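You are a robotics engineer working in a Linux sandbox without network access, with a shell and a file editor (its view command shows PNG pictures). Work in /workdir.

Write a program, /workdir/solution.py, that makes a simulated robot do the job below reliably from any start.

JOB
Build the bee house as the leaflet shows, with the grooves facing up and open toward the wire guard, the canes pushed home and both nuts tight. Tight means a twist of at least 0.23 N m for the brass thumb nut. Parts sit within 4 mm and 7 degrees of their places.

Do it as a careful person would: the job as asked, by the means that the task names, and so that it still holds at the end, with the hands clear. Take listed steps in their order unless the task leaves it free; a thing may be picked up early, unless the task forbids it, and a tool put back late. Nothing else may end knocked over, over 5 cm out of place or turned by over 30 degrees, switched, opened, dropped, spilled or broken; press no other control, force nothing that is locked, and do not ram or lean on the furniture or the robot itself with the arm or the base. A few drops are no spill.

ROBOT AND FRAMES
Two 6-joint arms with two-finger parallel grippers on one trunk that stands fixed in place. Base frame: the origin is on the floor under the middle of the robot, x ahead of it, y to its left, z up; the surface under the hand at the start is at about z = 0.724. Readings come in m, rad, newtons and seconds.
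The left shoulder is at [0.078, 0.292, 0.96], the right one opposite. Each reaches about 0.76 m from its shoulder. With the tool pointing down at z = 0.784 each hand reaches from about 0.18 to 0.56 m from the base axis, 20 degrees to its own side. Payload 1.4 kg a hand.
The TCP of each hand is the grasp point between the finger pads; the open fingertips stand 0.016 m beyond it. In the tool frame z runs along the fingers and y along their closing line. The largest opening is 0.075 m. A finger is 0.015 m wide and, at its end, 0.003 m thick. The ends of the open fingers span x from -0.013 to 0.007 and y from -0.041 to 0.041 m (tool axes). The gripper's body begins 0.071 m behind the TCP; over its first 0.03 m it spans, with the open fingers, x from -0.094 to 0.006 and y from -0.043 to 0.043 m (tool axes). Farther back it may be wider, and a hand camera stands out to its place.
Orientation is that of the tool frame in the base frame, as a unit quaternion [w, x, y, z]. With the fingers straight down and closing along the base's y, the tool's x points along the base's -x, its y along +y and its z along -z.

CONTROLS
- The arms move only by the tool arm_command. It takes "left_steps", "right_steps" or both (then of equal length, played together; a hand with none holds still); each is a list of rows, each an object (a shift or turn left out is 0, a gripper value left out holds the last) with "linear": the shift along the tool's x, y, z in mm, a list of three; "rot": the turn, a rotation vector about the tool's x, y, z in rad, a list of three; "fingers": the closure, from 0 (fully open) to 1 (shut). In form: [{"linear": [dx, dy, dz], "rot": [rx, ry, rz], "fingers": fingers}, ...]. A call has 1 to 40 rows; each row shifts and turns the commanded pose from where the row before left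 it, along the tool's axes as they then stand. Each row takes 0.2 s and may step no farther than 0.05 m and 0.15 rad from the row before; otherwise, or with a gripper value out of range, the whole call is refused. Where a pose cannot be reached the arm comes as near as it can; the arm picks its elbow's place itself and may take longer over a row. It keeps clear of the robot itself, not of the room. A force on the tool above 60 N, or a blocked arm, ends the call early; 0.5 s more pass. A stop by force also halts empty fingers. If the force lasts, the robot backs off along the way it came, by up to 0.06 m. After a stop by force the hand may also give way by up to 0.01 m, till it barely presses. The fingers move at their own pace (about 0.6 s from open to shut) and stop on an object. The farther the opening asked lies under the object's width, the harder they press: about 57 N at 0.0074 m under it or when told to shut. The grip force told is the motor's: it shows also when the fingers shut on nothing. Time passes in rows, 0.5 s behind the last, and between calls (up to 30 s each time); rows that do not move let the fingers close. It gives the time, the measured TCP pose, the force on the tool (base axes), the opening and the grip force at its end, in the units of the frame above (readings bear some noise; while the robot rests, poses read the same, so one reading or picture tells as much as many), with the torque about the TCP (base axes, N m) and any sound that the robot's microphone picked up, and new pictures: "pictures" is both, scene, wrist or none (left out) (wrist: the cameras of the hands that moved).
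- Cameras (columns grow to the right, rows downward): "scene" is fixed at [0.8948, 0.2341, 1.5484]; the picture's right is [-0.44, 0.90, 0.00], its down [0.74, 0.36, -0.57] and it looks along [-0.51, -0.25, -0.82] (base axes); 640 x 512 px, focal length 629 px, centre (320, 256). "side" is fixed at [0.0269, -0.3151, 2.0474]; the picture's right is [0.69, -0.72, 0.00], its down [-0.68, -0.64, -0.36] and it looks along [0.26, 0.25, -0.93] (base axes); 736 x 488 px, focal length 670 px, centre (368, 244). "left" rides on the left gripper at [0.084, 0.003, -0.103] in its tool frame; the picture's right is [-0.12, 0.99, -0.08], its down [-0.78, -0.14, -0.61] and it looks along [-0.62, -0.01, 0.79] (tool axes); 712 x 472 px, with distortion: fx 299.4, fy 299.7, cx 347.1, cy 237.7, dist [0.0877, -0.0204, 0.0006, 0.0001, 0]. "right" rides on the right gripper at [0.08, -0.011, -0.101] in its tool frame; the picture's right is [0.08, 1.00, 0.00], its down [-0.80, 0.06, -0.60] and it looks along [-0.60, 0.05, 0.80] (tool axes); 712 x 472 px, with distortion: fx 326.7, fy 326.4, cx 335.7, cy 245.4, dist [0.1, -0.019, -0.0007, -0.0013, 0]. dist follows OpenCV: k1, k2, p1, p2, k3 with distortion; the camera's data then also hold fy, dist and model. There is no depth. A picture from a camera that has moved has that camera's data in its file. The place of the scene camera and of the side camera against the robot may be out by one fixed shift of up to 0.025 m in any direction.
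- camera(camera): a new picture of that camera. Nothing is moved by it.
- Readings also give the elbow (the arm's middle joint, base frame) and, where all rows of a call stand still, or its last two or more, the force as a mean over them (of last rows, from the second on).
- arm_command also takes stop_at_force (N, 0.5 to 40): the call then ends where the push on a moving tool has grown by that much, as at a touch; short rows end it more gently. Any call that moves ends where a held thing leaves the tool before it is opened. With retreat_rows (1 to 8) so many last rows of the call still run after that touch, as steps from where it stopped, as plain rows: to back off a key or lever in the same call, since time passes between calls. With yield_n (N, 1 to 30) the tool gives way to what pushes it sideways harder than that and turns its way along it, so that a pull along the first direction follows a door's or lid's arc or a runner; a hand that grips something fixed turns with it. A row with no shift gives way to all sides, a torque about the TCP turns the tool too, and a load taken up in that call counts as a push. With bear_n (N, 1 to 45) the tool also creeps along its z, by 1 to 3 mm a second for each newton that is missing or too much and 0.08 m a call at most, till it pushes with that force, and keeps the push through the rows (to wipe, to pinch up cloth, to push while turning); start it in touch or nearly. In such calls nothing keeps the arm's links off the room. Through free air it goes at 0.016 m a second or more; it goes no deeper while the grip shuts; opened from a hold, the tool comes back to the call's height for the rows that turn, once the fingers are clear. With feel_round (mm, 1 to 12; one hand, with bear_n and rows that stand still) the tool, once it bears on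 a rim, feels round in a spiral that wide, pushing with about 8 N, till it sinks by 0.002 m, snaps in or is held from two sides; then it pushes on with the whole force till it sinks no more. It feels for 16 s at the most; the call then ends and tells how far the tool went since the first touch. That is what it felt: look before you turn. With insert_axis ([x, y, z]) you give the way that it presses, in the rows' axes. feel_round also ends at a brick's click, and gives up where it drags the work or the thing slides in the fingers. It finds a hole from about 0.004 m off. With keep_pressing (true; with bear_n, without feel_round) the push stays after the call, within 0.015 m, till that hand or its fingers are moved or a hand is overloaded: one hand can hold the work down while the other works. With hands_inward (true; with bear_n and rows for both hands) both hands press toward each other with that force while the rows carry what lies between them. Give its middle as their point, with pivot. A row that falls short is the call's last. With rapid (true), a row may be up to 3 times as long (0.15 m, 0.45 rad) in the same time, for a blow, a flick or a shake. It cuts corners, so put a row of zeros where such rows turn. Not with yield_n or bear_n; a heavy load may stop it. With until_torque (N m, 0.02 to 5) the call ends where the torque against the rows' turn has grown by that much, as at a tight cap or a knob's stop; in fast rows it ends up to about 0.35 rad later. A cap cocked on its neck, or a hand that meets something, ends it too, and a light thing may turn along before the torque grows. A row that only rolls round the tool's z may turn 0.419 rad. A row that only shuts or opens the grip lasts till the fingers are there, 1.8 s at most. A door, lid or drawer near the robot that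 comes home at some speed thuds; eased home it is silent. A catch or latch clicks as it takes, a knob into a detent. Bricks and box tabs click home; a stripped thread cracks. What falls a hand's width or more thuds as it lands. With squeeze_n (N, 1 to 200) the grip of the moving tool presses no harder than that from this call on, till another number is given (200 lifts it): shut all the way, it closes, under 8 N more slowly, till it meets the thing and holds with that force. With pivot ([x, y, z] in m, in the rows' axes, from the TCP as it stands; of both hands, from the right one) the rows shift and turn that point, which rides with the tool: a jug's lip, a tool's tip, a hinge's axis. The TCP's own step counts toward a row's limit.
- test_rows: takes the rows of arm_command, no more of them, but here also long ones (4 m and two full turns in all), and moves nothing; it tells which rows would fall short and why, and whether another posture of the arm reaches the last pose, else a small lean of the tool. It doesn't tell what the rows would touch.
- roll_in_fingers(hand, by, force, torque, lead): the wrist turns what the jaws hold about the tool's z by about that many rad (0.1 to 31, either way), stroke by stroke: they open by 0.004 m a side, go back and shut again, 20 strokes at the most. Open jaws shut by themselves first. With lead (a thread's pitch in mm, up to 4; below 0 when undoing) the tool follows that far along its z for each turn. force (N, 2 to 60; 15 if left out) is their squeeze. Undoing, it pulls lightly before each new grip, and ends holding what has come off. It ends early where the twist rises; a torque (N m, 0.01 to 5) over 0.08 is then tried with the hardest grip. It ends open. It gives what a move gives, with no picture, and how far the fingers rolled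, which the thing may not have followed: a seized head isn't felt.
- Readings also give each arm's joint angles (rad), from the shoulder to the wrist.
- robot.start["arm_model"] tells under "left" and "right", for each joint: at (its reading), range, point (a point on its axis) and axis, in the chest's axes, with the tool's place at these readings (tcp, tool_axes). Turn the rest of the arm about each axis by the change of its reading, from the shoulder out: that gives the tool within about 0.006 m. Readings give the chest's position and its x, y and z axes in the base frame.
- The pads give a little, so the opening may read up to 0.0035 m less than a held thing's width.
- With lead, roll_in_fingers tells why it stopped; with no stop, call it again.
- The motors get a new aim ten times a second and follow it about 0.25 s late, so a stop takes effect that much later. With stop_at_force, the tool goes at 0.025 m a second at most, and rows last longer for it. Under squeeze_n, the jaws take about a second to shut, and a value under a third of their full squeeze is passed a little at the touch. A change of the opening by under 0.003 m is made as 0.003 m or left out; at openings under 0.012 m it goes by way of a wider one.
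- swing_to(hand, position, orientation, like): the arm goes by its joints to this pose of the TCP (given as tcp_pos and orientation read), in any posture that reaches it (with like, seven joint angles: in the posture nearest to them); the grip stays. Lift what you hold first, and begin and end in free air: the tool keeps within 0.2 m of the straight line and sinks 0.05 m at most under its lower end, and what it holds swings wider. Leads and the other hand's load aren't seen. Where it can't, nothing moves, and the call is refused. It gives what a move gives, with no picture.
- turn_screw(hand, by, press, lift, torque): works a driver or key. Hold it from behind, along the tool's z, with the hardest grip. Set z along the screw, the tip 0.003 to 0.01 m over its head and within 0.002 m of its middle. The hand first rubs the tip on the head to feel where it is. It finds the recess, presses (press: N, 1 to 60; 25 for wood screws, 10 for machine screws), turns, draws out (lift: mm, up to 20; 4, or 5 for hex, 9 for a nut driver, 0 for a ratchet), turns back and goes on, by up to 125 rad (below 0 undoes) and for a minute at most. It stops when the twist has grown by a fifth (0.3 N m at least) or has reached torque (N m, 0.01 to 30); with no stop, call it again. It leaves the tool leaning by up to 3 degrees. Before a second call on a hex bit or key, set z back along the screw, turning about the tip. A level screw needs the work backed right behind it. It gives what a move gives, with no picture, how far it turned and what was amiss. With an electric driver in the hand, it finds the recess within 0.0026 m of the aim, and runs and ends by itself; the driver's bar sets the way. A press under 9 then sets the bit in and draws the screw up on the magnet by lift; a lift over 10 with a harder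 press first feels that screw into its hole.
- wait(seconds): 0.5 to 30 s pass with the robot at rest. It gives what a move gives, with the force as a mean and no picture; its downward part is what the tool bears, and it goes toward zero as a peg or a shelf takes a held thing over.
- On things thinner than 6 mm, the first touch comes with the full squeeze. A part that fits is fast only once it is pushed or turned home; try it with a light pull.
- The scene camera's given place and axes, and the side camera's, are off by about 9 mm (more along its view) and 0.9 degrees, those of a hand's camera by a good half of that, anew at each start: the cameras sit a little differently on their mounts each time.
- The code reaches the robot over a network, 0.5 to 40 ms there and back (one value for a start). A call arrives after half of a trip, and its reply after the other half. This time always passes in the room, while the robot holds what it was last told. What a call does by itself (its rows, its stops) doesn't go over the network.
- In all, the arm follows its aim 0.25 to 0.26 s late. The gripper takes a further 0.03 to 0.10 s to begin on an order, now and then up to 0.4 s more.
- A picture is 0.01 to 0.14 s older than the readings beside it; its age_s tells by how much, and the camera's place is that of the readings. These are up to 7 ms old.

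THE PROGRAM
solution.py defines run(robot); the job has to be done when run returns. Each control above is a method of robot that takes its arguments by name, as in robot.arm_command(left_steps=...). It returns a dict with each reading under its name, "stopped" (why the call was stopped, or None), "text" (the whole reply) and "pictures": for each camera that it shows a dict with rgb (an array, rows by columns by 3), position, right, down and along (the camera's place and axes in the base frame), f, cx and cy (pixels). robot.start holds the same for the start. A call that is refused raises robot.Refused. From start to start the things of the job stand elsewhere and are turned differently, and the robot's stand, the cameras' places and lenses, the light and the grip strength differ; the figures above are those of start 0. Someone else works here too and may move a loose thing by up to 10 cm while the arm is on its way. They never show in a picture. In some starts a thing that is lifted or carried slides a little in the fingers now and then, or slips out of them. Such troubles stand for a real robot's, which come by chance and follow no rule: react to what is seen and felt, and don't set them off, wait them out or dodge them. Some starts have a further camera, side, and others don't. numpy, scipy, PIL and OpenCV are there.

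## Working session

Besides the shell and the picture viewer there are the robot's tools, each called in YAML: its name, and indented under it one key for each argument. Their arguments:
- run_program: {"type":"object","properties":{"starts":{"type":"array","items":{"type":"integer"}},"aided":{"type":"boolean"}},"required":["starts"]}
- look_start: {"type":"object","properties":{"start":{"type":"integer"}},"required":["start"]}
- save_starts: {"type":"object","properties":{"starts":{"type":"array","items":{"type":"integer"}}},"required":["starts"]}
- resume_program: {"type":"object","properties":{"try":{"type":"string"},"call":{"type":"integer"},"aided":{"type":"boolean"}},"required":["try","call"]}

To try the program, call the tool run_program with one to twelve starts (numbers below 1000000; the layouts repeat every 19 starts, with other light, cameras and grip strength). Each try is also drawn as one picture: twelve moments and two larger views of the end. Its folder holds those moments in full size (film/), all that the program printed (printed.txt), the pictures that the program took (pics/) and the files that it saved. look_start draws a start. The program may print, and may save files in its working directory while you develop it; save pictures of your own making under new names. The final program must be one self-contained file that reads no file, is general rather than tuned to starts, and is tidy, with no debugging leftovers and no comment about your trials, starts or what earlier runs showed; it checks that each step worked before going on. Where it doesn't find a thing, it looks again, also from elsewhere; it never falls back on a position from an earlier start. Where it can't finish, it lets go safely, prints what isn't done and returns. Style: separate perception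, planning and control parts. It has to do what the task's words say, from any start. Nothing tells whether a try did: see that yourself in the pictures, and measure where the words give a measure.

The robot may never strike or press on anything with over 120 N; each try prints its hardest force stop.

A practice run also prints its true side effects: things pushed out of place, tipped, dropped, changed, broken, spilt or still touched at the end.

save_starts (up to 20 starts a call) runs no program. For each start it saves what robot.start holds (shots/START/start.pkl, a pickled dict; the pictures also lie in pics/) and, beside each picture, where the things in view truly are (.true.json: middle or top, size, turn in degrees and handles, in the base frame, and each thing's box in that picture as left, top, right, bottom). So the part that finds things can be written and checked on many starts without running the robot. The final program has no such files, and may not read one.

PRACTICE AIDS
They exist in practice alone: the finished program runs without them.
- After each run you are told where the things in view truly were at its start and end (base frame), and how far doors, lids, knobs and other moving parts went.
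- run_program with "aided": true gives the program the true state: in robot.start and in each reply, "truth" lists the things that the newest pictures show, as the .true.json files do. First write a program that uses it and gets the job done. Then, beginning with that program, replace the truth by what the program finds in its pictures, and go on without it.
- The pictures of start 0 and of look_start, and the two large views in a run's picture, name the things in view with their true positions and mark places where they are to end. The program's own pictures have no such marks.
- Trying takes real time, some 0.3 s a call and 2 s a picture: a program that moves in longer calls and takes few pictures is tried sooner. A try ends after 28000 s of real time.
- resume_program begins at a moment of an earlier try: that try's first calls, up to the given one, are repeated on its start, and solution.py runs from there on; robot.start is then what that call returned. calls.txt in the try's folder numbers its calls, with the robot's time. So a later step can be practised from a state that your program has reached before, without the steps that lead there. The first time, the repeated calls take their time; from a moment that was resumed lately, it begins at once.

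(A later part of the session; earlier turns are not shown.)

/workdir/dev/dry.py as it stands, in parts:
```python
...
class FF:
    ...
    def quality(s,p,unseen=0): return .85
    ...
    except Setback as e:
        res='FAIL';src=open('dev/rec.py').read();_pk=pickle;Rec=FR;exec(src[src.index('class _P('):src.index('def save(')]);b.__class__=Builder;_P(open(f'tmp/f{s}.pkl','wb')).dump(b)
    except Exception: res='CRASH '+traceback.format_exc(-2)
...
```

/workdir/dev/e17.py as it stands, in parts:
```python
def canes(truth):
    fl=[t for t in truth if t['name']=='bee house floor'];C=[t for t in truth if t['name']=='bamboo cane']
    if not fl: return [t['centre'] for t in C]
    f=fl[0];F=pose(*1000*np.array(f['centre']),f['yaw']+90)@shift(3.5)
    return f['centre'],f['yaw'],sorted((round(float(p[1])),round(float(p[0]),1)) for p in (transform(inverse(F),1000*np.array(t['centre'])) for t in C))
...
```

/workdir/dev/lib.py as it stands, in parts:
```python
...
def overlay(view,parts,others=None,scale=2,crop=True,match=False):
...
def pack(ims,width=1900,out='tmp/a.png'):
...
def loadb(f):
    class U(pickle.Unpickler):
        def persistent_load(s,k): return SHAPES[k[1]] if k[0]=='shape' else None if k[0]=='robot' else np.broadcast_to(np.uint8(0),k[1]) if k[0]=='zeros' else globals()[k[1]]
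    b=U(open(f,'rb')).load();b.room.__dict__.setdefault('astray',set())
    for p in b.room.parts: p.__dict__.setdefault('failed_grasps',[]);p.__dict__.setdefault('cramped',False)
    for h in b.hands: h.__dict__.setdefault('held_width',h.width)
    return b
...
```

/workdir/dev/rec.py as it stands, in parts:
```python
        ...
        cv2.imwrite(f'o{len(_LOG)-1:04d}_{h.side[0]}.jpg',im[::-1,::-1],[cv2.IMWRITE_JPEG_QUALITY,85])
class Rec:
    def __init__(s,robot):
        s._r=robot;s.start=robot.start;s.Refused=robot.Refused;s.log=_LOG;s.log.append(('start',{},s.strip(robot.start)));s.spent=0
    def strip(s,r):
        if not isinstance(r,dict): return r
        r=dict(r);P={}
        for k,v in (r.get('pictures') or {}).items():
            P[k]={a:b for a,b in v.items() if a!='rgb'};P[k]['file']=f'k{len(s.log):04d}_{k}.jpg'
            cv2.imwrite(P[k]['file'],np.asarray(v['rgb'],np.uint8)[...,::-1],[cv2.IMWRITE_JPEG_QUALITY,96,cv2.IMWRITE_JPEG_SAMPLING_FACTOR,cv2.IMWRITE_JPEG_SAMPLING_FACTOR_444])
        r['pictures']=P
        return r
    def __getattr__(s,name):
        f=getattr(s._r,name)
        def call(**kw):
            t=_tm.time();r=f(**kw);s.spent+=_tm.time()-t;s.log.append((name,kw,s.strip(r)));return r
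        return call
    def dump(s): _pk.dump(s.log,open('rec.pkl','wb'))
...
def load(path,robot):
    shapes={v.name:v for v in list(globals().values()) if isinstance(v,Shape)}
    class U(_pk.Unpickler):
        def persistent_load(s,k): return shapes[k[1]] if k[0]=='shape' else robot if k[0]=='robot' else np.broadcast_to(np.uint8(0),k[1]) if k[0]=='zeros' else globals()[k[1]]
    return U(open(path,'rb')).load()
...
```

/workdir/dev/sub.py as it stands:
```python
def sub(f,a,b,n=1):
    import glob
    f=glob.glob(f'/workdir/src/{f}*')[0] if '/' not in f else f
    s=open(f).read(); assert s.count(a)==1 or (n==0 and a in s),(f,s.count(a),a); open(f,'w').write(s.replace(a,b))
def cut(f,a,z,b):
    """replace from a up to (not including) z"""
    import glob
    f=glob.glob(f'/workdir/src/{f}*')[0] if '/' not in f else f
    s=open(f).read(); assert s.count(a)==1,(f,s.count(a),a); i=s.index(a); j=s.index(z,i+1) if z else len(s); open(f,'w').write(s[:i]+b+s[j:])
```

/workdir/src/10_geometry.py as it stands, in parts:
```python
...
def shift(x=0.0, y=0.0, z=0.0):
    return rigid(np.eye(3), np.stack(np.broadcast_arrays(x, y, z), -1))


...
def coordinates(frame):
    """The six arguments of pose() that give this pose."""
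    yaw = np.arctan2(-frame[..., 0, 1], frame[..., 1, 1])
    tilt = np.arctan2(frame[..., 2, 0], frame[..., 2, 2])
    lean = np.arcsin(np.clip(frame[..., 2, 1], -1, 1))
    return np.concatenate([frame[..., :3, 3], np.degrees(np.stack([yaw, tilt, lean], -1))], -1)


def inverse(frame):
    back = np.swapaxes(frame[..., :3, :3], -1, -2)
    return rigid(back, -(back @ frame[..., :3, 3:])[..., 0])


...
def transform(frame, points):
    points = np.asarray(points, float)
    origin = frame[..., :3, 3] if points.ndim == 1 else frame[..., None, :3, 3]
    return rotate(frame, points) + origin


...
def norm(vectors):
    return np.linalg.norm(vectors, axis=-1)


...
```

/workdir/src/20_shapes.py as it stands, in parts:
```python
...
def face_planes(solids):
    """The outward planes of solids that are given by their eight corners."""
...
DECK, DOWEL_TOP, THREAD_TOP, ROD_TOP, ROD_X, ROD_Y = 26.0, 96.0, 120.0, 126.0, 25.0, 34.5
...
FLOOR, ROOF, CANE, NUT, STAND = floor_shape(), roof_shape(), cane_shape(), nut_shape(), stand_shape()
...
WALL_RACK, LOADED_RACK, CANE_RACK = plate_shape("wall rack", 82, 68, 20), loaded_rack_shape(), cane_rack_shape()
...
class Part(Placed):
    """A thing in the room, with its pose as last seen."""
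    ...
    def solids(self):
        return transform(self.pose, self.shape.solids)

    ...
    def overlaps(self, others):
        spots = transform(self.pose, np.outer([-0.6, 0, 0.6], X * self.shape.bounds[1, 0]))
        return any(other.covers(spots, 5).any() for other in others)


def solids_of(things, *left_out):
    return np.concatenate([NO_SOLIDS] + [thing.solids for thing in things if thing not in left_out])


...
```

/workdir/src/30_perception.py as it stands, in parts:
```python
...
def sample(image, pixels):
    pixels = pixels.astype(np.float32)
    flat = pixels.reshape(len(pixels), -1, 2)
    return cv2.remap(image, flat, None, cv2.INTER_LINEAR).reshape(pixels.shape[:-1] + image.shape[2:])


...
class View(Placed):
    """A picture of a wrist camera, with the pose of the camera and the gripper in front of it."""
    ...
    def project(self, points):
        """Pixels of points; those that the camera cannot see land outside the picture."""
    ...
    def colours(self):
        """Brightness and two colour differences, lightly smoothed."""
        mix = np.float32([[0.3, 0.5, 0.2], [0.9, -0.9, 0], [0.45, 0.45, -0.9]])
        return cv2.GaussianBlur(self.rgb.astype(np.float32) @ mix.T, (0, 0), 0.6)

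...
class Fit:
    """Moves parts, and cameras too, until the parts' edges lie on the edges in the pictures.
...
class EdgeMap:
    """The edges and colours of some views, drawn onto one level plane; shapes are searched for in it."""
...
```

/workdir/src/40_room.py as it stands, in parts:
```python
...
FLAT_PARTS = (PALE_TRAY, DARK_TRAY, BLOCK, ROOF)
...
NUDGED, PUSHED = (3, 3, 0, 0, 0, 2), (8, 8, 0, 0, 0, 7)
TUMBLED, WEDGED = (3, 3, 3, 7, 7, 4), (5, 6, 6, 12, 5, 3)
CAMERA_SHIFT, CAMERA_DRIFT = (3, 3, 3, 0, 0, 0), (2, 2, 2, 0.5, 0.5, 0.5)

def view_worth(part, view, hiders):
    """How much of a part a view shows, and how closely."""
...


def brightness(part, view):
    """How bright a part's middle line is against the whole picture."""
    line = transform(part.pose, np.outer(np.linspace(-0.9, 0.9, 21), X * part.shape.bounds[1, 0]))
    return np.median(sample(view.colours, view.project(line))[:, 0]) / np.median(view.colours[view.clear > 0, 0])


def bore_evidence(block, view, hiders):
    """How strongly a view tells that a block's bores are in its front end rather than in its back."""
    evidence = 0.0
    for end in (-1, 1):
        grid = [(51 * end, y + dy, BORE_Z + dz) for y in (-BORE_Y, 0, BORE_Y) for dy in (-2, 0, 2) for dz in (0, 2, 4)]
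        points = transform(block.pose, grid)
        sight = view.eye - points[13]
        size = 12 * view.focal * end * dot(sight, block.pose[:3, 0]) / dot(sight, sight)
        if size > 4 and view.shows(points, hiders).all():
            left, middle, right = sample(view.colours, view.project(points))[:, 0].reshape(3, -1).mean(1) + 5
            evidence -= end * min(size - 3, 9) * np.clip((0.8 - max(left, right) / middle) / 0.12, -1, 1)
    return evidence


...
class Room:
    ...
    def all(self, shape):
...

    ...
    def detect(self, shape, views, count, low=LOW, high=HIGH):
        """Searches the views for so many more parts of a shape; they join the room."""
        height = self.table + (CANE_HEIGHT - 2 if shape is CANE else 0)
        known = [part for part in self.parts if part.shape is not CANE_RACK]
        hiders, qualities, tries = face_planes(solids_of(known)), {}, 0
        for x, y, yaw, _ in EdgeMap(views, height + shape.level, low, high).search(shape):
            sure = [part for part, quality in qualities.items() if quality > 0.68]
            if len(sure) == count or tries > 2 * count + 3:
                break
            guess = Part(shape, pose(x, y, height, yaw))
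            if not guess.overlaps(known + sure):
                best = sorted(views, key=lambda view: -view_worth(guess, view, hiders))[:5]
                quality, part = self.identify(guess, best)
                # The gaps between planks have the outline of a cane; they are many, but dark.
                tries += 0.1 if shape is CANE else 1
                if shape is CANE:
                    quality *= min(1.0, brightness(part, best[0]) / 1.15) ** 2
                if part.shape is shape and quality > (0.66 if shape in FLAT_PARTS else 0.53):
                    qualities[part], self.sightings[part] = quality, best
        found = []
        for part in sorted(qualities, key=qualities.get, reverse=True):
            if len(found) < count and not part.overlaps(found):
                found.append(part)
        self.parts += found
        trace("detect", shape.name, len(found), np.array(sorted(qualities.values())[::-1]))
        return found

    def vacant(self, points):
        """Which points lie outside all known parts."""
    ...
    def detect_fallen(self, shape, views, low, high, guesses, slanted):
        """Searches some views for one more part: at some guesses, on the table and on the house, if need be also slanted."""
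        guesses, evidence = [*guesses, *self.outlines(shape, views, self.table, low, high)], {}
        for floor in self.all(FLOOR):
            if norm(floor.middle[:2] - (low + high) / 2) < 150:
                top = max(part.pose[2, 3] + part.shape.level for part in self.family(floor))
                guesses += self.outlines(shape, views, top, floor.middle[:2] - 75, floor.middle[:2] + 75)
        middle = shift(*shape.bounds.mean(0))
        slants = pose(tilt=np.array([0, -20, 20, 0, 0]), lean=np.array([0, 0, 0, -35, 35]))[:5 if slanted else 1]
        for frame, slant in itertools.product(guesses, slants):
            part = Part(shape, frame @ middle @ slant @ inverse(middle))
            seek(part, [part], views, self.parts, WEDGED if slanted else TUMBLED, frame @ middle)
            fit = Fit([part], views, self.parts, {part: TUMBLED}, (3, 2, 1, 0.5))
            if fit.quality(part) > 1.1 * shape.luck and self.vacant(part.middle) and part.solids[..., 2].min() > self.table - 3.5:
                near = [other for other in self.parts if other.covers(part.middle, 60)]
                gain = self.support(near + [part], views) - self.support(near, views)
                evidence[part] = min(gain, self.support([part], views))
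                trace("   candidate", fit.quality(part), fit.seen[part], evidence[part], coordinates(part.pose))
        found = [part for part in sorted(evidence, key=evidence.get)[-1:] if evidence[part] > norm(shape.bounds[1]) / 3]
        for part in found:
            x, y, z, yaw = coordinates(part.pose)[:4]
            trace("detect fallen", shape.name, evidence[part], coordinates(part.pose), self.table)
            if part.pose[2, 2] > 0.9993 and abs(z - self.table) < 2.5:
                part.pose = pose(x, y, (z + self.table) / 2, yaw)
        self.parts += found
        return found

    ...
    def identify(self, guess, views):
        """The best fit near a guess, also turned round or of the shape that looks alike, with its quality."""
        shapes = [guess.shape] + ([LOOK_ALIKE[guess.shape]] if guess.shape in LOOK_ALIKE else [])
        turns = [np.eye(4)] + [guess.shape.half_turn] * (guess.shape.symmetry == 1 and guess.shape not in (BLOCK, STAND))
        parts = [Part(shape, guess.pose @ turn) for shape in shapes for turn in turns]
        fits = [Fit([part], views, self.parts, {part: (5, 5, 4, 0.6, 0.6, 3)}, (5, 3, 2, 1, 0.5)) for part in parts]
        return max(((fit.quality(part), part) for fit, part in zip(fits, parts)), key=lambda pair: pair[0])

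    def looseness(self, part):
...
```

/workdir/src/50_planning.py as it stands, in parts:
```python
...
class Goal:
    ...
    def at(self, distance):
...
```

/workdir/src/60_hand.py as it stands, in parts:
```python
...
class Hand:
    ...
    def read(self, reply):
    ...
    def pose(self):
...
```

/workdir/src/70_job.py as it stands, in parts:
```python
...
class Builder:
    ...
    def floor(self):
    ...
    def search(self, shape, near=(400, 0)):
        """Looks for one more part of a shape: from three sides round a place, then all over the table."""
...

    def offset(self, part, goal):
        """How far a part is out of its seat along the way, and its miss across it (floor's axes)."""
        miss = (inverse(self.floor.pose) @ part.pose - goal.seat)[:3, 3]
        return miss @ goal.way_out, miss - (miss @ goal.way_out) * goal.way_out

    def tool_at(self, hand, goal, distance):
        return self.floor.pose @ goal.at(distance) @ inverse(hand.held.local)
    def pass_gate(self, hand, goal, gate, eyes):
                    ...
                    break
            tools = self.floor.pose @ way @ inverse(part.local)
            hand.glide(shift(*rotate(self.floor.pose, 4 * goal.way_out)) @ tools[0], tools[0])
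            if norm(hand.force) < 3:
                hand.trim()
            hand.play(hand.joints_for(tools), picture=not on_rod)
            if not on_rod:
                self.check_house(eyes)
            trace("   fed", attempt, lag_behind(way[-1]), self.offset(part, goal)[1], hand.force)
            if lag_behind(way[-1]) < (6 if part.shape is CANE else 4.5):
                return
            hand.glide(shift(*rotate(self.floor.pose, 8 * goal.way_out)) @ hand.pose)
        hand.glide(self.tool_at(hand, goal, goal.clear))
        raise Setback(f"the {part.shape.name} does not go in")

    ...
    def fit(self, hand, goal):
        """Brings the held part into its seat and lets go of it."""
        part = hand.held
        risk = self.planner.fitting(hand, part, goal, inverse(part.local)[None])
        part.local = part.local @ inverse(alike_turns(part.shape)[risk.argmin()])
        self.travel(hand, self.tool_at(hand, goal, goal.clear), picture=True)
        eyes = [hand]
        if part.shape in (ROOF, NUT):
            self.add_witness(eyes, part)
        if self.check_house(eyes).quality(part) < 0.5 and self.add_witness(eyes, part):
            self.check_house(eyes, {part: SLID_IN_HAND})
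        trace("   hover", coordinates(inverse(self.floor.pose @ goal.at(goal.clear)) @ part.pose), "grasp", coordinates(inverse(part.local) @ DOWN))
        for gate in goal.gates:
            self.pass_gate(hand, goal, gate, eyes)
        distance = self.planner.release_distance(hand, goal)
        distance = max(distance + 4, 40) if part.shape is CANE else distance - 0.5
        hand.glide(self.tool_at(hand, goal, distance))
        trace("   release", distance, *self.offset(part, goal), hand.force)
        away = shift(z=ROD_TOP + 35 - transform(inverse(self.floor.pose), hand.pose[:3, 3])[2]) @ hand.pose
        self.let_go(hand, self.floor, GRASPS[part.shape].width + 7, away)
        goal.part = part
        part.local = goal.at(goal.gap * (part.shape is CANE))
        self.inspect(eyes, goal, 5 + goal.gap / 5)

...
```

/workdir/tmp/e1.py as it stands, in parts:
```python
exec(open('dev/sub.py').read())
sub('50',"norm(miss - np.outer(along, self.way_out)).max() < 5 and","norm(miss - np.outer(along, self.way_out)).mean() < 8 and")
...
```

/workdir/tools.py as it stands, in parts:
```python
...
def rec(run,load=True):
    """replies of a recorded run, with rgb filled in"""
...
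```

```bash
cd /workdir && cat src/60_hand.py; cat > tmp/canes.py <<'E'
exec(open("/workdir/dev/lib.py").read())
def survey_state(run):
    b=loadb(f'/workdir/runs/{run}/state8.pkl');L=tools.rec(run,False);V=[]
    old={id(v):v for vs in b.room.sightings.values() for v in vs}.values()
    for name,kw,r in L[:9]:
        for h in b.hands:
            s=h.side
            if s+'_tcp_pos' in r: h.read(r)
            p=(r.get('pictures') or {}).get(s)
            if p:
                p['rgb']=cv2.imread(p['file'])[...,::-1].copy();v=View(p,h.arm,h.joints,h.width)
                for o in old:
                    if o.arm is h.arm and norm(o.joints-h.joints)<1e-6: v.pose=o.pose
                V.append(v)
    return b,V
if __name__=='__main__':
  for run in sys.argv[1:]:
    try: b,V=survey_state(run)
    except Exception as e: print(run,'ERR',e);continue
    R=b.room;was=[p.middle for p in R.all(CANE)];R.parts=[p for p in R.parts if p.shape not in(CANE,CANE_RACK,NUT)]
    height=R.table+10;hiders=face_planes(solids_of(R.parts));out=[]
    for rank,(x,y,yaw,score) in enumerate(EdgeMap(V,height,R.LOW,R.HIGH).search(CANE)):
        g=Part(CANE,pose(x,y,height,yaw))
        if g.overlaps(R.parts): continue
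        best=sorted(V,key=lambda v:-view_worth(g,v,hiders))[:5];q,p=R.identify(g,best)
        line=transform(p.pose,np.outer(np.linspace(-45,45,21),X))
        cols=[np.median(sample(v.colours,v.project(line)),0) for v in best]
        around=[np.median(v.colours[v.clear>0],0) for v in best[:2]]
        out.append(dict(rank=rank,score=score,q=q,pose=p.pose,br=brightness(p,best[0]),cols=cols,around=around))
        if len(out)>=45: break
    pickle.dump((was,R.table,out),open(f'/workdir/tmp/cane_{run}.pkl','wb'))
E
export OMP_NUM_THREADS=1 OPENBLAS_NUM_THREADS=1; nproc; time (ls runs/*/state8.pkl | sed 's/runs.//;s/.state8.pkl//' | tail -40 | xargs -P3 -n2 timeout 560 ./py tmp/canes.py)
```

```text
# =============================================================================
# Control: the hands
# =============================================================================

class Hand:
    """One arm with its gripper: turns paths of the true tool pose into rows, and keeps the readings."""

    FRICTION = np.array([0.003, 0.007, 0.002, 0.0005, 0.0035, 0.002])
    STIFFNESS = np.array([80.0, 80, 80, 10, 10, 10])

    def __init__(self, robot, side):
        self.robot, self.side = robot, side
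        self.arm = Kinematics(side)
        self.held, self.held_width, self.drift = None, 0.0, np.eye(4)
        self.lead = np.zeros(6)
        self.read(robot.start)
        self.aim = self.wanted = self.reading
        self.arm.bracket = inverse(self.reading) @ camera_pose(robot.start["pictures"][side])
        self.view = View(robot.start["pictures"][side], self.arm, self.joints, self.width)

    def read(self, reply):
        side = self.side
        turn = Rotation.from_quat(reply[side + "_orientation"], scalar_first=True)
        self.reading = rigid(turn.as_matrix(), 1000 * np.array(reply[side + "_tcp_pos"]))
        self.joints = self.arm.nominal_joints(self.reading)
        self.width = 1000 * reply[side + "_width"]
        self.force, self.torque = np.array(reply[side + "_force"]), reply[side + "_wrist_torque"][2]
        self.picture = (reply.get("pictures") or {}).get(side)
        self.stopped = reply.get("stopped") or "hand out of reach" in reply.get("text", "")
        if self.stopped:
            self.aim = self.reading

    @property
    def pose(self):
        return self.drift @ self.arm.tool(self.joints)

    @property
    def load(self):
        return placed(self.held.local, self.held.shape.solids) if self.held else NO_SOLIDS

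    @property
    def solids(self):
        return arm_solids(self.arm, self.joints, self.pose, self.width)

    def joints_for(self, tools):
        return self.arm.joints(inverse(self.drift) @ tools)

    def paced(self, joints, speed):
        """A path of joint angles cut into the steps of single rows, with a gentle start and end."""
        tools = self.arm.nominal_tool(joints)
        steps = untwist(inverse(tools[:-1]) @ tools[1:])
        distance = np.r_[0, np.cumsum(np.maximum(norm(steps[:, :3]), 330 * norm(steps[:, 3:])) + 1e-6)]
        clock = np.linspace(0, 1, int(7.5 * distance[-1] / speed) + 3)
        eased = distance[-1] * clock ** 2 * (3 - 2 * clock)
        return np.column_stack([np.interp(eased, distance, angles) for angles in joints.T])

    def pressing(self, joints, force):
        """The aims for the soft joints at which the fingertips push with a force."""
        return joints + self.arm.torques(joints, force) / self.STIFFNESS

    def rows(self, path):
        """Rows along a path of joint angles, leading each joint by what its friction and the load hold back."""
        rows, self.wanted = [], self.arm.nominal_tool(path[-1])
        for before, after in itertools.pairwise(self.pressing(path, Z * (self.held.shape.weight if self.held else 0))):
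            self.lead = np.clip(self.lead + 4 * (after - before), -self.FRICTION, self.FRICTION)
            target = self.arm.nominal_tool(after + self.lead)
            step = untwist(inverse(self.aim) @ target)
            count = int(max(norm(step[:3]) / 49, norm(step[3:]) / 0.148)) + 1
            for aim in self.aim @ twist(np.outer(np.arange(1, count + 1) / count, step)):
                step = untwist(inverse(self.aim) @ aim)
                rows.append({"linear": step[:3].tolist(), "rot": step[3:].tolist()})
                self.aim = twist(untwist(aim))
        return rows

    def command(self, rows, picture=False, **options):
        for start in range(0, len(rows), 40):
            last = start + 40 >= len(rows)
            self.read(self.robot.arm_command(**{self.side + "_steps": rows[start:start + 40]},
                                             pictures="wrist" if picture and last else "none", **options))
            if self.stopped:
                raise Setback(f"the {self.side} hand was held up")

    def play(self, joints, speed=None, width=None, **options):
        """Moves along a path of joint angles; without a speed, each of its steps takes one row."""
        rows = self.rows(self.paced(joints, speed) if speed else joints) + [{"linear": [0, 0, 0]}]
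        if width is not None:
            rows[0]["fingers"] = 1 - width / OPEN
        self.command(rows, **options)

    def trim(self):
        """Learns from how far off the hand has come to rest after a move through free air."""
        miss = untwist(inverse(self.wanted) @ self.reading)
        self.aim = self.aim @ twist(miss * np.clip(norm(miss[:3]) / 10, 0.35, 1))
        trace("    trim", self.side[0], (self.reading - self.wanted)[:3, 3], np.degrees(miss[3:]))

    def fly(self, joints, width, **options):
        self.drift = np.eye(4)
        self.play(joints, 220, width, **options)
        self.trim()

    def glide(self, *tools, speed=80, force=(0, 0, 0), **options):
        """Moves the tool along straight lines through these poses, pushing on what it touches with a force."""
        way = np.concatenate([straight(*pair) for pair in itertools.pairwise([self.pose, *tools])])
        self.play(np.r_[[self.joints], self.pressing(self.joints_for(way), force)], speed, **options)

    def set_width(self, width, **options):
        self.command([{"fingers": float(np.clip(1 - width / OPEN, 0, 1))}], **options)
1
real	1m42.228s
user	3m4.361s
sys	0m12.211s
```

```bash
cd /workdir && cat > tmp/canes2.py <<'E'
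exec(open("/workdir/dev/lib.py").read())
for f in sorted(glob.glob('/workdir/tmp/cane_*.pkl')):
    was,table,out=pickle.load(open(f,'rb'))
    c=np.median([w for w in was if w[1]>100],0)
    def real(o):
        d=transform(inverse(o['pose']),c)
        return abs(d[0])<45 and abs(d[1])<70
    def yel(o):
        k=np.array(o['cols'][:2]);a=np.array(o['around'])
        return np.mean(k[:,2]/(k[:,0]+10)),np.mean(k[:,2]/(k[:,0]+10)-a[:,2]/(a[:,0]+10))
    ins=sorted([o for o in out if real(o)],key=lambda o:-o['q']*min(1,o['br']/1.15)**2);pick=[]
    for o in ins:
        if all(abs(transform(inverse(p['pose']),o['pose'][:3,3])[1])>20 for p in pick): pick.append(o)
    pick=pick[:4]
    outs=sorted([o for o in out if not real(o) and norm(o['pose'][:3,3]-c)>130],key=lambda o:-o['q']*min(1,o['br']/1.15)**2)[:2]
    fm=lambda o:f"{o['rank']}:{o['q']:.2f}/{o['br']:.1f}/{yel(o)[0]:.2f}/{yel(o)[1]:.2f}".replace('0.','.')
    print(f[-7:-4],' '.join(map(fm,pick)),'||',' '.join(map(fm,outs)))
E
./py tmp/canes2.py
```

```text
133 0:.83/1.4/.29/.06 3:.83/1.4/.22/-.01 2:.82/1.4/.16/-.06 5:.81/1.4/.17/-.07 || 32:.57/1.0/.23/.03 19:.62/.9/.24/.04
151 0:.85/1.3/.23/.07 3:.79/1.3/.24/.08 2:.78/1.3/.27/.11 6:.74/1.4/.21/.05 || 50:.53/1.3/.03/-.14 48:.50/1.2/.03/-.13
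152 0:.84/1.5/.26/.05 1:.83/1.5/.31/.10 2:.81/1.5/.28/.06 3:.77/1.5/.22/.01 || 48:.40/1.2/.25/.05 39:.41/1.1/.22/.03
numpy/_core/fromnumeric.py:3860: RuntimeWarning: Mean of empty slice.
  return _methods._mean(a, axis=axis, dtype=dtype,
numpy/_core/_methods.py:144: RuntimeWarning: invalid value encountered in scalar divide
  ret = ret.dtype.type(ret / rcount)
Traceback (most recent call last):
  File "/workdir/tmp/canes2.py", line 11, in <module>
    ins=sorted([o for o in out if real(o)],key=lambda o:-o['q']*min(1,o['br']/1.15)**2);pick=[]
                                  ~~~~^^^
  File "/workdir/tmp/canes2.py", line 6, in real
    d=transform(inverse(o['pose']),c)
  File "/workdir/src/10_geometry.py", line 73, in transform
    return rotate(frame, points) + origin
           ~~~~~~^^^^^^^^^^^^^^^
  File "/workdir/src/10_geometry.py", line 67, in rotate
    return np.asarray(vectors, float) @ np.swapaxes(frame[..., :3, :3], -1, -2)
           ~~~~~~~~~~~~~~~~~~~~~~~~~~~^~~~~~~~~~~~~~~~~~~~~~~~~~~~~~~~~~~~~~~~~
ValueError: matmul: Input operand 0 does not have enough dimensions (has 0, gufunc core with signature (n?,k),(k,m?)->(n?,m?) requires 1)
```

```bash
cd /workdir && sed -i 's/c=np.median(\[w for w in was if w\[1\]>100\],0)/c=np.median([w for w in was if w[1]>150] or [out[0]["pose"][:3,3]],0)/' tmp/canes2.py && ./py tmp/canes2.py 2>&1 | cut -c1-150
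```

```text
133 0:.83/1.4/.29/.06 3:.83/1.4/.22/-.01 2:.82/1.4/.16/-.06 5:.81/1.4/.17/-.07 || 32:.57/1.0/.23/.03 19:.62/.9/.24/.04
151 0:.85/1.3/.23/.07 3:.79/1.3/.24/.08 2:.78/1.3/.27/.11 6:.74/1.4/.21/.05 || 50:.53/1.3/.03/-.14 48:.50/1.2/.03/-.13
152 0:.84/1.5/.26/.05 1:.83/1.5/.31/.10 2:.81/1.5/.28/.06 3:.77/1.5/.22/.01 || 48:.40/1.2/.25/.05 39:.41/1.1/.22/.03
133 0:.38/1.4/.38/.16 15:.33/.8/.28/.05 || 58:.38/1.2/.22/-.05 52:.37/1.2/.22/-.04
153 3:.80/1.3/.25/.11 2:.79/1.3/.29/.16 4:.78/1.3/.27/.13 5:.75/1.3/.26/.13 || 98:.47/1.3/.13/-.02 100:.47/1.3/.13/-.02
154 1:.86/1.4/.31/.09 0:.85/1.5/.26/.04 3:.85/1.5/.27/.05 2:.85/1.5/.27/.05 || 22:.44/1.2/.25/-.00 28:.42/1.1/.24/-.00
155 1:.88/1.6/.30/.15 2:.88/1.6/.27/.12 0:.88/1.7/.25/.10 3:.86/1.7/.23/.08 || 36:.47/1.2/.03/-.11 41:.45/1.2/.04/-.11
156 3:.87/1.9/.15/.17 0:.86/1.9/.18/.18 1:.86/1.9/.18/.20 2:.80/1.8/.23/.24 || 56:.53/1.6/-.06/-.07 59:.52/1.6/-.06/-.07
157 1:.91/1.3/.16/.08 0:.88/1.4/.23/.14 2:.84/1.4/.20/.11 3:.81/1.5/.17/.09 || 49:.56/1.1/.12/.01 46:.58/1.0/.12/.01
158 0:.88/1.3/.21/.14 1:.86/1.3/.16/.09 3:.82/1.4/.18/.11 5:.81/1.4/.16/.09 || 41:.65/.9/.08/.04 33:.67/.9/.09/.04
159 0:.83/1.3/.19/.00 1:.82/1.3/.28/.09 5:.75/1.3/.21/.02 6:.75/1.3/.21/.02 || 70:.51/1.0/.16/.03 53:.46/1.1/.17/.03
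160 19:.85/1.5/.11/-.02 3:.82/1.5/.20/.06 2:.81/1.4/.22/.09 7:.78/1.5/.14/-.00 || 69:.53/1.2/.18/.01 66:.50/1.2/.17/.00
161 1:.93/1.5/.30/.11 3:.92/1.6/.23/.05 2:.92/1.6/.25/.05 4:.89/1.6/.30/.12 || 59:.62/2.0/.12/-.06 60:.50/1.3/.07/-.12
162 1:.91/1.4/.21/.10 2:.89/1.5/.19/.08 0:.89/1.5/.17/.06 6:.87/1.6/.15/.04 || 22:.51/1.1/.33/.18 24:.50/1.1/.30/.16
163 3:.89/1.5/.30/.09 1:.87/1.4/.36/.15 2:.85/1.5/.31/.10 0:.85/1.4/.36/.14 || 46:.74/1.6/.01/-.12 38:.68/1.3/.01/-.12
164 0:.82/1.5/.06/.02 1:.80/1.4/.12/.07 11:.77/1.4/.08/.03 2:.76/1.4/.10/.05 || 35:.64/1.0/.22/.05 31:.59/1.0/.22/.04
165 1:.83/1.4/.20/.12 2:.81/1.3/.25/.17 0:.77/1.4/.22/.13 3:.77/1.4/.18/.09 || 84:.62/1.2/.09/-.00 73:.60/1.3/.03/-.09
166 1:.88/1.5/.15/.13 2:.87/1.4/.20/.18 0:.85/1.5/.17/.16 3:.79/1.6/.15/.14 || 99:.46/1.3/.07/-.07 109:.46/1.3/.07/-.08
167 3:.86/1.6/.24/.14 2:.83/1.5/.33/.22 1:.82/1.6/.30/.19 4:.79/1.5/.26/.15 || 88:.56/1.1/.11/.02 83:.54/1.1/.12/.02
168 2:.87/1.2/.20/.11 1:.87/1.3/.15/.05 0:.84/1.2/.17/.09 3:.79/1.3/.13/.05 || 14:.63/1.3/-.05/-.11 8:.62/1.3/-.05/-.11
169 0:.87/1.3/.18/.16 1:.86/1.3/.13/.11 2:.81/1.3/.14/.12 4:.71/1.3/.12/.10 || 62:.73/1.2/.07/-.05 46:.71/1.2/.07/-.04
170 1:.83/1.4/.20/.05 12:.75/1.3/.26/.11 17:.74/1.3/.25/.09 31:.69/1.4/.19/.04 || 13:.43/1.1/.29/.14 11:.38/1.1/.26/.12
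171 0:.87/1.3/.25/.08 1:.87/1.4/.16/-.00 2:.86/1.4/.21/.05 3:.85/1.6/.14/-.02 || 86:.38/1.2/.16/-.02 87:.38/1.2/.16/-.02
172 0:.87/1.5/.16/.07 2:.87/1.4/.20/.12 4:.85/1.5/.18/.09 5:.80/1.5/.15/.06 || 77:.49/1.4/.10/-.10 67:.49/1.4/.09/-.10
173 1:.84/1.2/.27/.18 0:.84/1.3/.23/.13 3:.83/1.4/.21/.11 2:.78/1.4/.24/.15 || 8:.67/1.1/.10/.01 79:.55/1.2/.10/.01
174 0:.89/1.4/.22/.14 2:.88/1.5/.20/.12 1:.87/1.5/.21/.12 3:.83/1.5/.18/.10 || 25:.45/1.2/.01/-.06 33:.44/1.2/.01/-.06
175 9:.79/1.6/.21/.11 5:.77/1.6/.27/.17 8:.74/1.6/.23/.12 4:.73/1.5/.27/.16 || 63:.62/1.4/.07/-.10 64:.60/1.4/.07/-.10
176 0:.89/1.4/.26/.05 1:.86/1.3/.33/.12 2:.84/1.4/.28/.07 3:.81/1.4/.30/.08 || 50:.62/.9/.23/.04 28:.59/.9/.22/.03
177 6:.74/1.2/.22/-.00 4:.72/1.2/.29/.06 13:.72/1.2/.25/.02 30:.70/1.2/.22/-.00 || 40:.54/1.1/.18/-.01 46:.54/1.1/.18/-.00
178 1:.88/1.4/.33/.09 0:.88/1.5/.26/.02 2:.86/1.5/.30/.05 3:.84/1.6/.26/.01 || 37:.64/1.0/.22/.02 33:.63/.9/.23/.02
179 0:.81/1.4/.22/.08 6:.78/1.4/.22/.07 14:.77/1.4/.18/.04 4:.75/1.4/.29/.15 || 18:.57/1.1/.05/-.08 56:.44/1.2/.12/.01
180 1:.90/1.4/.25/.05 4:.88/1.4/.34/.14 3:.87/1.4/.28/.08 2:.86/1.3/.31/.08 || 29:.55/1.8/.14/-.05 97:.48/1.2/.07/-.10
181 0:.87/1.4/.20/.10 2:.87/1.4/.17/.06 4:.83/1.4/.18/.07 6:.82/1.4/.15/.05 || 21:.47/1.2/.30/.11 18:.61/.9/.24/.04
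182 3:.81/1.4/.19/.08 0:.80/1.4/.21/.09 1:.79/1.3/.25/.13 2:.78/1.3/.24/.12 || 21:.62/1.5/.04/-.10 31:.57/1.5/.04/-.10
183 3:.86/1.4/.30/.15 2:.86/1.5/.25/.10 4:.84/1.5/.28/.13 6:.80/1.5/.24/.09 || 43:.53/1.1/.14/.00 44:.44/1.1/.14/-.00
184 1:.88/1.4/.20/.09 0:.88/1.4/.21/.10 2:.88/1.3/.24/.13 5:.83/1.4/.17/.05 || 85:.50/1.2/.01/-.06 87:.47/1.2/.01/-.05
185 0:.86/1.4/.21/.08 1:.85/1.3/.26/.14 2:.84/1.4/.23/.11 4:.77/1.4/.20/.08 || 91:.49/1.3/.04/-.10 89:.48/1.4/.04/-.10
186 0:.85/1.2/.23/.14 7:.85/1.2/.14/.05 4:.84/1.2/.20/.11 3:.84/1.1/.16/.07 || 97:.52/1.0/.12/.02 77:.51/1.0/.12/.02
187 3:.90/1.3/.20/.04 2:.89/1.3/.27/.11 0:.89/1.2/.24/.05 1:.88/1.3/.18/.01 || 50:.63/1.1/.39/.13 11:.58/1.3/.11/-.18
188 21:.75/1.2/.04/-.01 3:.78/1.1/.06/.01 0:.78/1.1/.11/.06 5:.76/1.1/.07/.02 || 77:.67/1.2/.00/-.08 67:.59/1.2/.00/-.08
```

```bash
cd /workdir && cat > tmp/canes3.py <<'E'
__name__='x'
exec(open("/workdir/tmp/canes.py").read())
for run in sys.argv[1:]:
    if run.startswith('061'): continue
    b,V=survey_state(run);R=b.room;R.parts=[p for p in R.parts if p.shape not in(CANE,CANE_RACK,NUT)];hiders=face_planes(solids_of(R.parts))
    f=f'/workdir/tmp/cane_{run}.pkl';was,table,out=pickle.load(open(f,'rb'))
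    for o in out:
        if o['q']<0.5: continue
        p=Part(CANE,o['pose']);best=sorted(V,key=lambda v:-view_worth(p,v,hiders))[:5];o['sh']=[]
        for x in (-70,70):
            s=Part(CANE,p.pose@shift(x));o['sh'].append(Fit([s],best,R.parts,{s:(0.1,1,0.5,0.1,0.3,1)},(1,0.5)).quality(s))
    pickle.dump((was,table,out),open(f,'wb'))
E
export OMP_NUM_THREADS=1 OPENBLAS_NUM_THREADS=1; time (ls runs/*/state8.pkl | sed 's/runs.//;s/.state8.pkl//' | tail -40 | xargs -P2 -n4 timeout 560 ./py tmp/canes3.py)
cat > tmp/canes4.py <<'E'
exec(open("/workdir/dev/lib.py").read())
import matplotlib
E
cat > tmp/canes4.py <<'E'
exec(open("/workdir/dev/lib.py").read())
rows=[]
for f in sorted(glob.glob('/workdir/tmp/cane_*.pkl')):
    if '061' in f: continue
    was,table,out=pickle.load(open(f,'rb'));c=np.median([w for w in was if w[1]>150],0)
    real=lambda o:abs(transform(inverse(o['pose']),c)[0])<45 and abs(transform(inverse(o['pose']),c)[1])<70
    pick=[]
    for o in sorted([o for o in out if real(o)],key=lambda o:-o['q']):
        if all(abs(transform(inverse(p['pose']),o['pose'][:3,3])[1])>20 for p in pick): pick.append(o)
    for o in out:
        if 'sh' not in o: continue
        lab=0 if any(o is p for p in pick[:4]) else 1 if norm(o['pose'][:3,3]-c)>130 else 2
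        rows.append((lab,o['q'],max(o['sh']),o['score'],o['br']))
rows=np.array(rows);ims=[]
for k,(lo,hi) in ((2,(0,1)),(3,(0.1,1.1)),(4,(0.5,2))):
    im=np.full((600,600,3),255,np.uint8)
    for t in np.linspace(0,1,11):
        cv2.line(im,(int(t*599),0),(int(t*599),599),(220,220,220));cv2.line(im,(0,int(t*599)),(599,int(t*599)),(220,220,220))
        cv2.putText(im,f'{.5+t/2:.2f}',(int(t*599),590),0,.35,0);cv2.putText(im,f'{lo+t*(hi-lo):.2f}',(0,int(599-t*599)),0,.35,0)
    for r in rows[np.argsort(-rows[:,0])]: cv2.circle(im,(int((r[1]-.5)*1200),int(599-(r[k]-lo)/(hi-lo)*599)),3,[(0,150,0),(0,0,255),(255,180,120)][int(r[0])],-1)
    ims.append(im)
pack(ims)
E
./py tmp/canes4.py
```

```text
real	0m13.353s
user	0m25.060s
sys	0m0.834s
```

View /workdir/tmp/a.png

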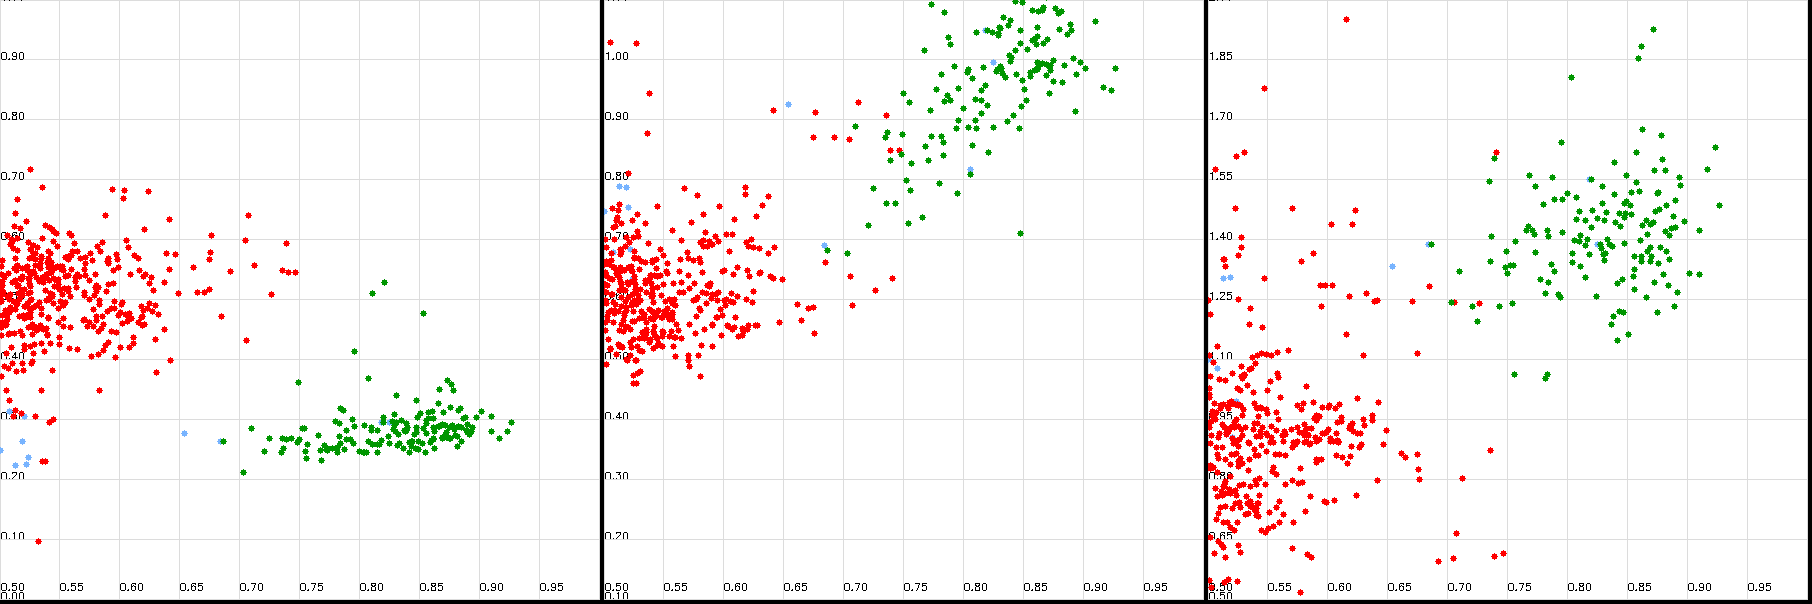

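```bash
cd /workdir && cat > tmp/e2.py <<'E'
exec(open('dev/sub.py').read())
cut('40',"def brightness(part, view):","def bore_evidence(","")
sub('40',"""                # The gaps between planks have the outline of a cane; they are many, but dark.
                tries += 0.1 if shape is CANE else 1
                if shape is CANE:
                    quality *= min(1.0, brightness(part, best[0]) / 1.15) ** 2
                if part.shape is shape and quality > (0.66 if shape in FLAT_PARTS else 0.53):
""","""                tries += 0.1 if shape is CANE else 1
                if part.shape is shape and quality > (0.66 if shape in FLAT_PARTS else 0.62 if shape is CANE else 0.53):
""")
sub('40',"""        return max(((fit.quality(part), part) for fit, part in zip(fits, parts)), key=lambda pair: pair[0])
""","""        return max(((self.credit(fit, part), part) for fit, part in zip(fits, parts)), key=lambda pair: pair[0])

    def credit(self, fit, part):
        \"\"\"The quality of a new part's fit; a cane loses by running on past its ends, as a gap between planks does.\"\"\"
        sequels = [Part(CANE, part.pose @ shift(x)) for x in (-70, 70) if part.shape is CANE and fit.quality(part) > 0.6]
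        excess = [Fit([sequel], fit.views, self.parts, {sequel: IN_LINE}, (1, 0.5)).quality(sequel) - 0.3 for sequel in sequels]
        return fit.quality(part) - 0.7 * max([0, *excess])
""")
sub('40',"TUMBLED, WEDGED = (3, 3, 3, 7, 7, 4), (5, 6, 6, 12, 5, 3)\n","TUMBLED, WEDGED, IN_LINE = (3, 3, 3, 7, 7, 4), (5, 6, 6, 12, 5, 3), (0.1, 1, 0.5, 0.1, 0.3, 1)\n")
sub('40',"""            if fit.quality(part) > 1.1 * shape.luck and self.vacant(part.middle) and part.solids[..., 2].min() > self.table - 3.5:
""","""            possible = self.vacant(part.middle) and part.solids[..., 2].min() > self.table - 3.5
            if possible and self.credit(fit, part) > 1.1 * shape.luck:
""")
sub('70',"""    def offset(self, part, goal):
        \"\"\"How far a part is out of its seat along the way, and its miss across it (floor's axes).\"\"\"
        miss = (inverse(self.floor.pose) @ part.pose - goal.seat)[:3, 3]
        return miss @ goal.way_out, miss - (miss @ goal.way_out) * goal.way_out

""","")
sub('70',"self.offset(part, goal)[1], hand.force)","_offset(self, part, goal)[1], hand.force)")
sub('70',"*self.offset(part, goal), hand.force)","*_offset(self, part, goal), hand.force)")
sub('70',"""        away = shift(z=ROD_TOP""","""        left_out = (inverse(self.floor.pose) @ part.pose - goal.seat)[:3, 3] @ goal.way_out if part.shape is CANE else 0
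        away = shift(z=ROD_TOP""")
sub('70',"""        goal.part = part
        part.local = goal.at(goal.gap * (part.shape is CANE))
""","""        goal.part, part.local = part, goal.at(left_out)
""")
s=open('dev/rec.py').read()
s=s.replace("class Rec:","""def _offset(b,part,goal):
    miss=(inverse(b.floor.pose)@part.pose-goal.seat)[:3,3]
    return miss@goal.way_out,miss-(miss@goal.way_out)*goal.way_out
class Rec:""",1)
open('dev/rec.py','w').write(s)
E
cat dev/sub.py; python3 tmp/e2.py; grep -n "bore_evidence\|brightness" src/40_room.py
cat > tmp/canes5.py <<'E'
__name__='x'
exec(open("/workdir/tmp/canes.py").read())
for run in sys.argv[1:]:
    if run.startswith('061'): continue
    b,V=survey_state(run);R=b.room;was=[p.middle for p in R.all(CANE)];R.parts=[p for p in R.parts if p.shape not in(CANE,CANE_RACK,NUT)]
    T=[];trace=lambda *a:T.append(a)
    t=time.time();F=R.detect(CANE,V,4)
    print(run[-3:],T[-1][3],[round(min(norm(p.middle-w) for w in was)) for p in F],np.diff(sorted(transform(inverse(F[0].pose),[p.middle for p in F])[:,1])).round(),round(time.time()-t))
E
export OMP_NUM_THREADS=1 OPENBLAS_NUM_THREADS=1; (ls runs/*/state8.pkl | sed 's/runs.//;s/.state8.pkl//' | tail -67 | xargs -P2 -n4 timeout 560 ./py tmp/canes5.py) 2>&1 | sort -n > tmp/o.txt; wc -l tmp/o.txt; grep -v "\[[0-2], [0-2], [0-2], [0-2]\]" tmp/o.txt | cut -c1-200| head -30; awk '{print $NF}' tmp/o.txt | sort -n | tail -3
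```

```text
def sub(f,a,b,n=1):
    import glob
    f=glob.glob(f'/workdir/src/{f}*')[0] if '/' not in f else f
    s=open(f).read(); assert s.count(a)==1 or (n==0 and a in s),(f,s.count(a),a); open(f,'w').write(s.replace(a,b))
def cut(f,a,z,b):
    """replace from a up to (not including) z"""
    import glob
    f=glob.glob(f'/workdir/src/{f}*')[0] if '/' not in f else f
    s=open(f).read(); assert s.count(a)==1,(f,s.count(a),a); i=s.index(a); j=s.index(z,i+1) if z else len(s); open(f,'w').write(s[:i]+b+s[j:])
26:def bore_evidence(block, view, hiders):
107:        block.direction_proof += sum(bore_evidence(block, view, self.hiders(block)) for view in views)
66 tmp/o.txt
t65 [0.77 0.76 0.75] [0, 0, 0] [34. 32.] 5
t84 [0.71 0.65 0.65] [0, 0] [64.] 5
112 [0.81 0.79 0.79 0.75] [30, 0, 0, 0] [30. 34. 31.] 3
170 [0.83 0.75 0.74 0.68] [0, 0, 0, 30] [52. 34. 30.] 3
177 [0.74 0.72 0.72 0.7 ] [0, 0, 0, 30] [31. 34. 30.] 3
188 [0.78 0.78 0.76 0.75] [0, 34, 30, 0] [30. 34. 31.] 2
6
6
6
```

```bash
cd /workdir && for r in "075_start185 476 538" "075_start187 415 470"; do set -- $r; ./tr $1 | awk -v a=$2 -v b=$3 '$1>=a && $1<=b' | awk '$2=="nut"{printf "\n%s :", $0} $2=="turned"{printf " %s:%s",$4,$5}' | cut -c1-330; done
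```

```text
 29:0.02
479   nut left 30 -0.01 [1.7 -0.60 0.22] [376.6 -7.9 1.7] : 1:0.06 2:0.03 3:0.05 4:0.00 7:0.02 10:0.04 13:0.22 14:0.25 15:0.16 16:0.13
493   nut left 30 -0.23 [1.6 -1.0 0.35] [377.0 -7.5 1.6] : 1:0.12 2:0.27 3:0.32 4:0.31 5:0.11
502   nut left 30 -0.28 [0.89 1.1 0.30] [376.6 -8.4 1.2] : 1:0.10 2:0.10 3:0.32 4:0.24 5:0.16
515   nut right 30 0.31 [-0.89 0.21 -0.64] [375.2 -9.2 1.4] : 1:0.26 2:0.22 3:0.10
522   nut right 30 0.01 [-2.0 1.0 -0.31] [375.7 -9.4 1.1] : 1:0.31 2:0.32 3:0.20
529   nut right 30 -0.14 [0.55 -0.92 0.06] [375.7 -9.6 1.0] : 1:0.16 2:0.30 3:0.18
 29:0.02
418   nut right 30 0.79 [0.67 0.70 1.7] [374.5 -73.7 -9.0] : 1:-0.01 2:0.03 3:0.03 4:0.00 7:0.07 10:0.20 11:0.32 12:0.34 13:0.13
431   nut right 30 0.60 [0.91 -0.41 1.0] [374.6 -73.7 -9.0] : 1:0.25 2:0.10
437   nut right 30 0.43 [1.1 0.30 0.34] [374.6 -73.8 -8.9] : 1:0.25 2:0.05
443   nut right 30 0.42 [0.56 0.83 0.13] [374.6 -73.8 -8.9] : 1:0.27 2:0.24 3:0.15
450   nut right 30 0.31 [0.48 0.14 0.76] [375.0 -73.8 -9.0] : 1:0.28 2:0.11
456   nut right 30 0.41 [0.59 -0.54 0.21] [374.7 -73.8 -8.9] : 1:0.25 2:0.17 3:0.12
463   nut right 30 0.31 [-0.49 0.55 0.63] [374.8 -73.8 -9.0] : 1:0.30 2:0.22 3:0.09
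```

```bash
cd /workdir && cat > tmp/canes6.py <<'E'
__name__='x'
exec(open("/workdir/tmp/canes.py").read())
ims=[]
for run in sys.argv[1:]:
    b,V=survey_state(run);R=b.room;was=R.all(CANE);R.parts=[p for p in R.parts if p.shape not in(CANE,CANE_RACK,NUT)]
    F=R.detect(CANE,V,4)
    print(run,R.table,[coordinates(p.pose)[:4].round() for p in F],[coordinates(p.pose)[:4].round() for p in was])
    for v in R.sightings[F[0]][:4]: ims.append(overlay(v,F,scale=2.5))
pack(ims)
E
./py tmp/canes6.py 067_start170 050_start65 051_start84
```

```text
067_start170 720.1011284459083 [array([499., 284., 732.,   4.]), array([487., 335., 732.,   3.]), array([485., 369., 732.,   3.]), array([484., 399., 732.,   3.])] [array([499., 284., 732.,   4.]), array([487., 335., 732.,   3.]), array([485., 368., 732.,   3.])]
050_start65 728.8271381217149 [array([607., 253., 741., 169.]), array([598., 220., 741., 169.]), array([593., 189., 741., 169.])] [array([607., 253., 741., 169.]), array([598., 220., 741., 169.]), array([593., 189., 741., 169.]), array([616., 282., 741., 169.])]
051_start84 730.0194811872327 [array([611., 282., 742., 169.]), array([598., 219., 742., 169.])] [array([611., 282., 742., 169.]), array([607., 252., 742., 169.]), array([598., 219., 742., 169.]), array([593., 188., 742., 169.])]
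```

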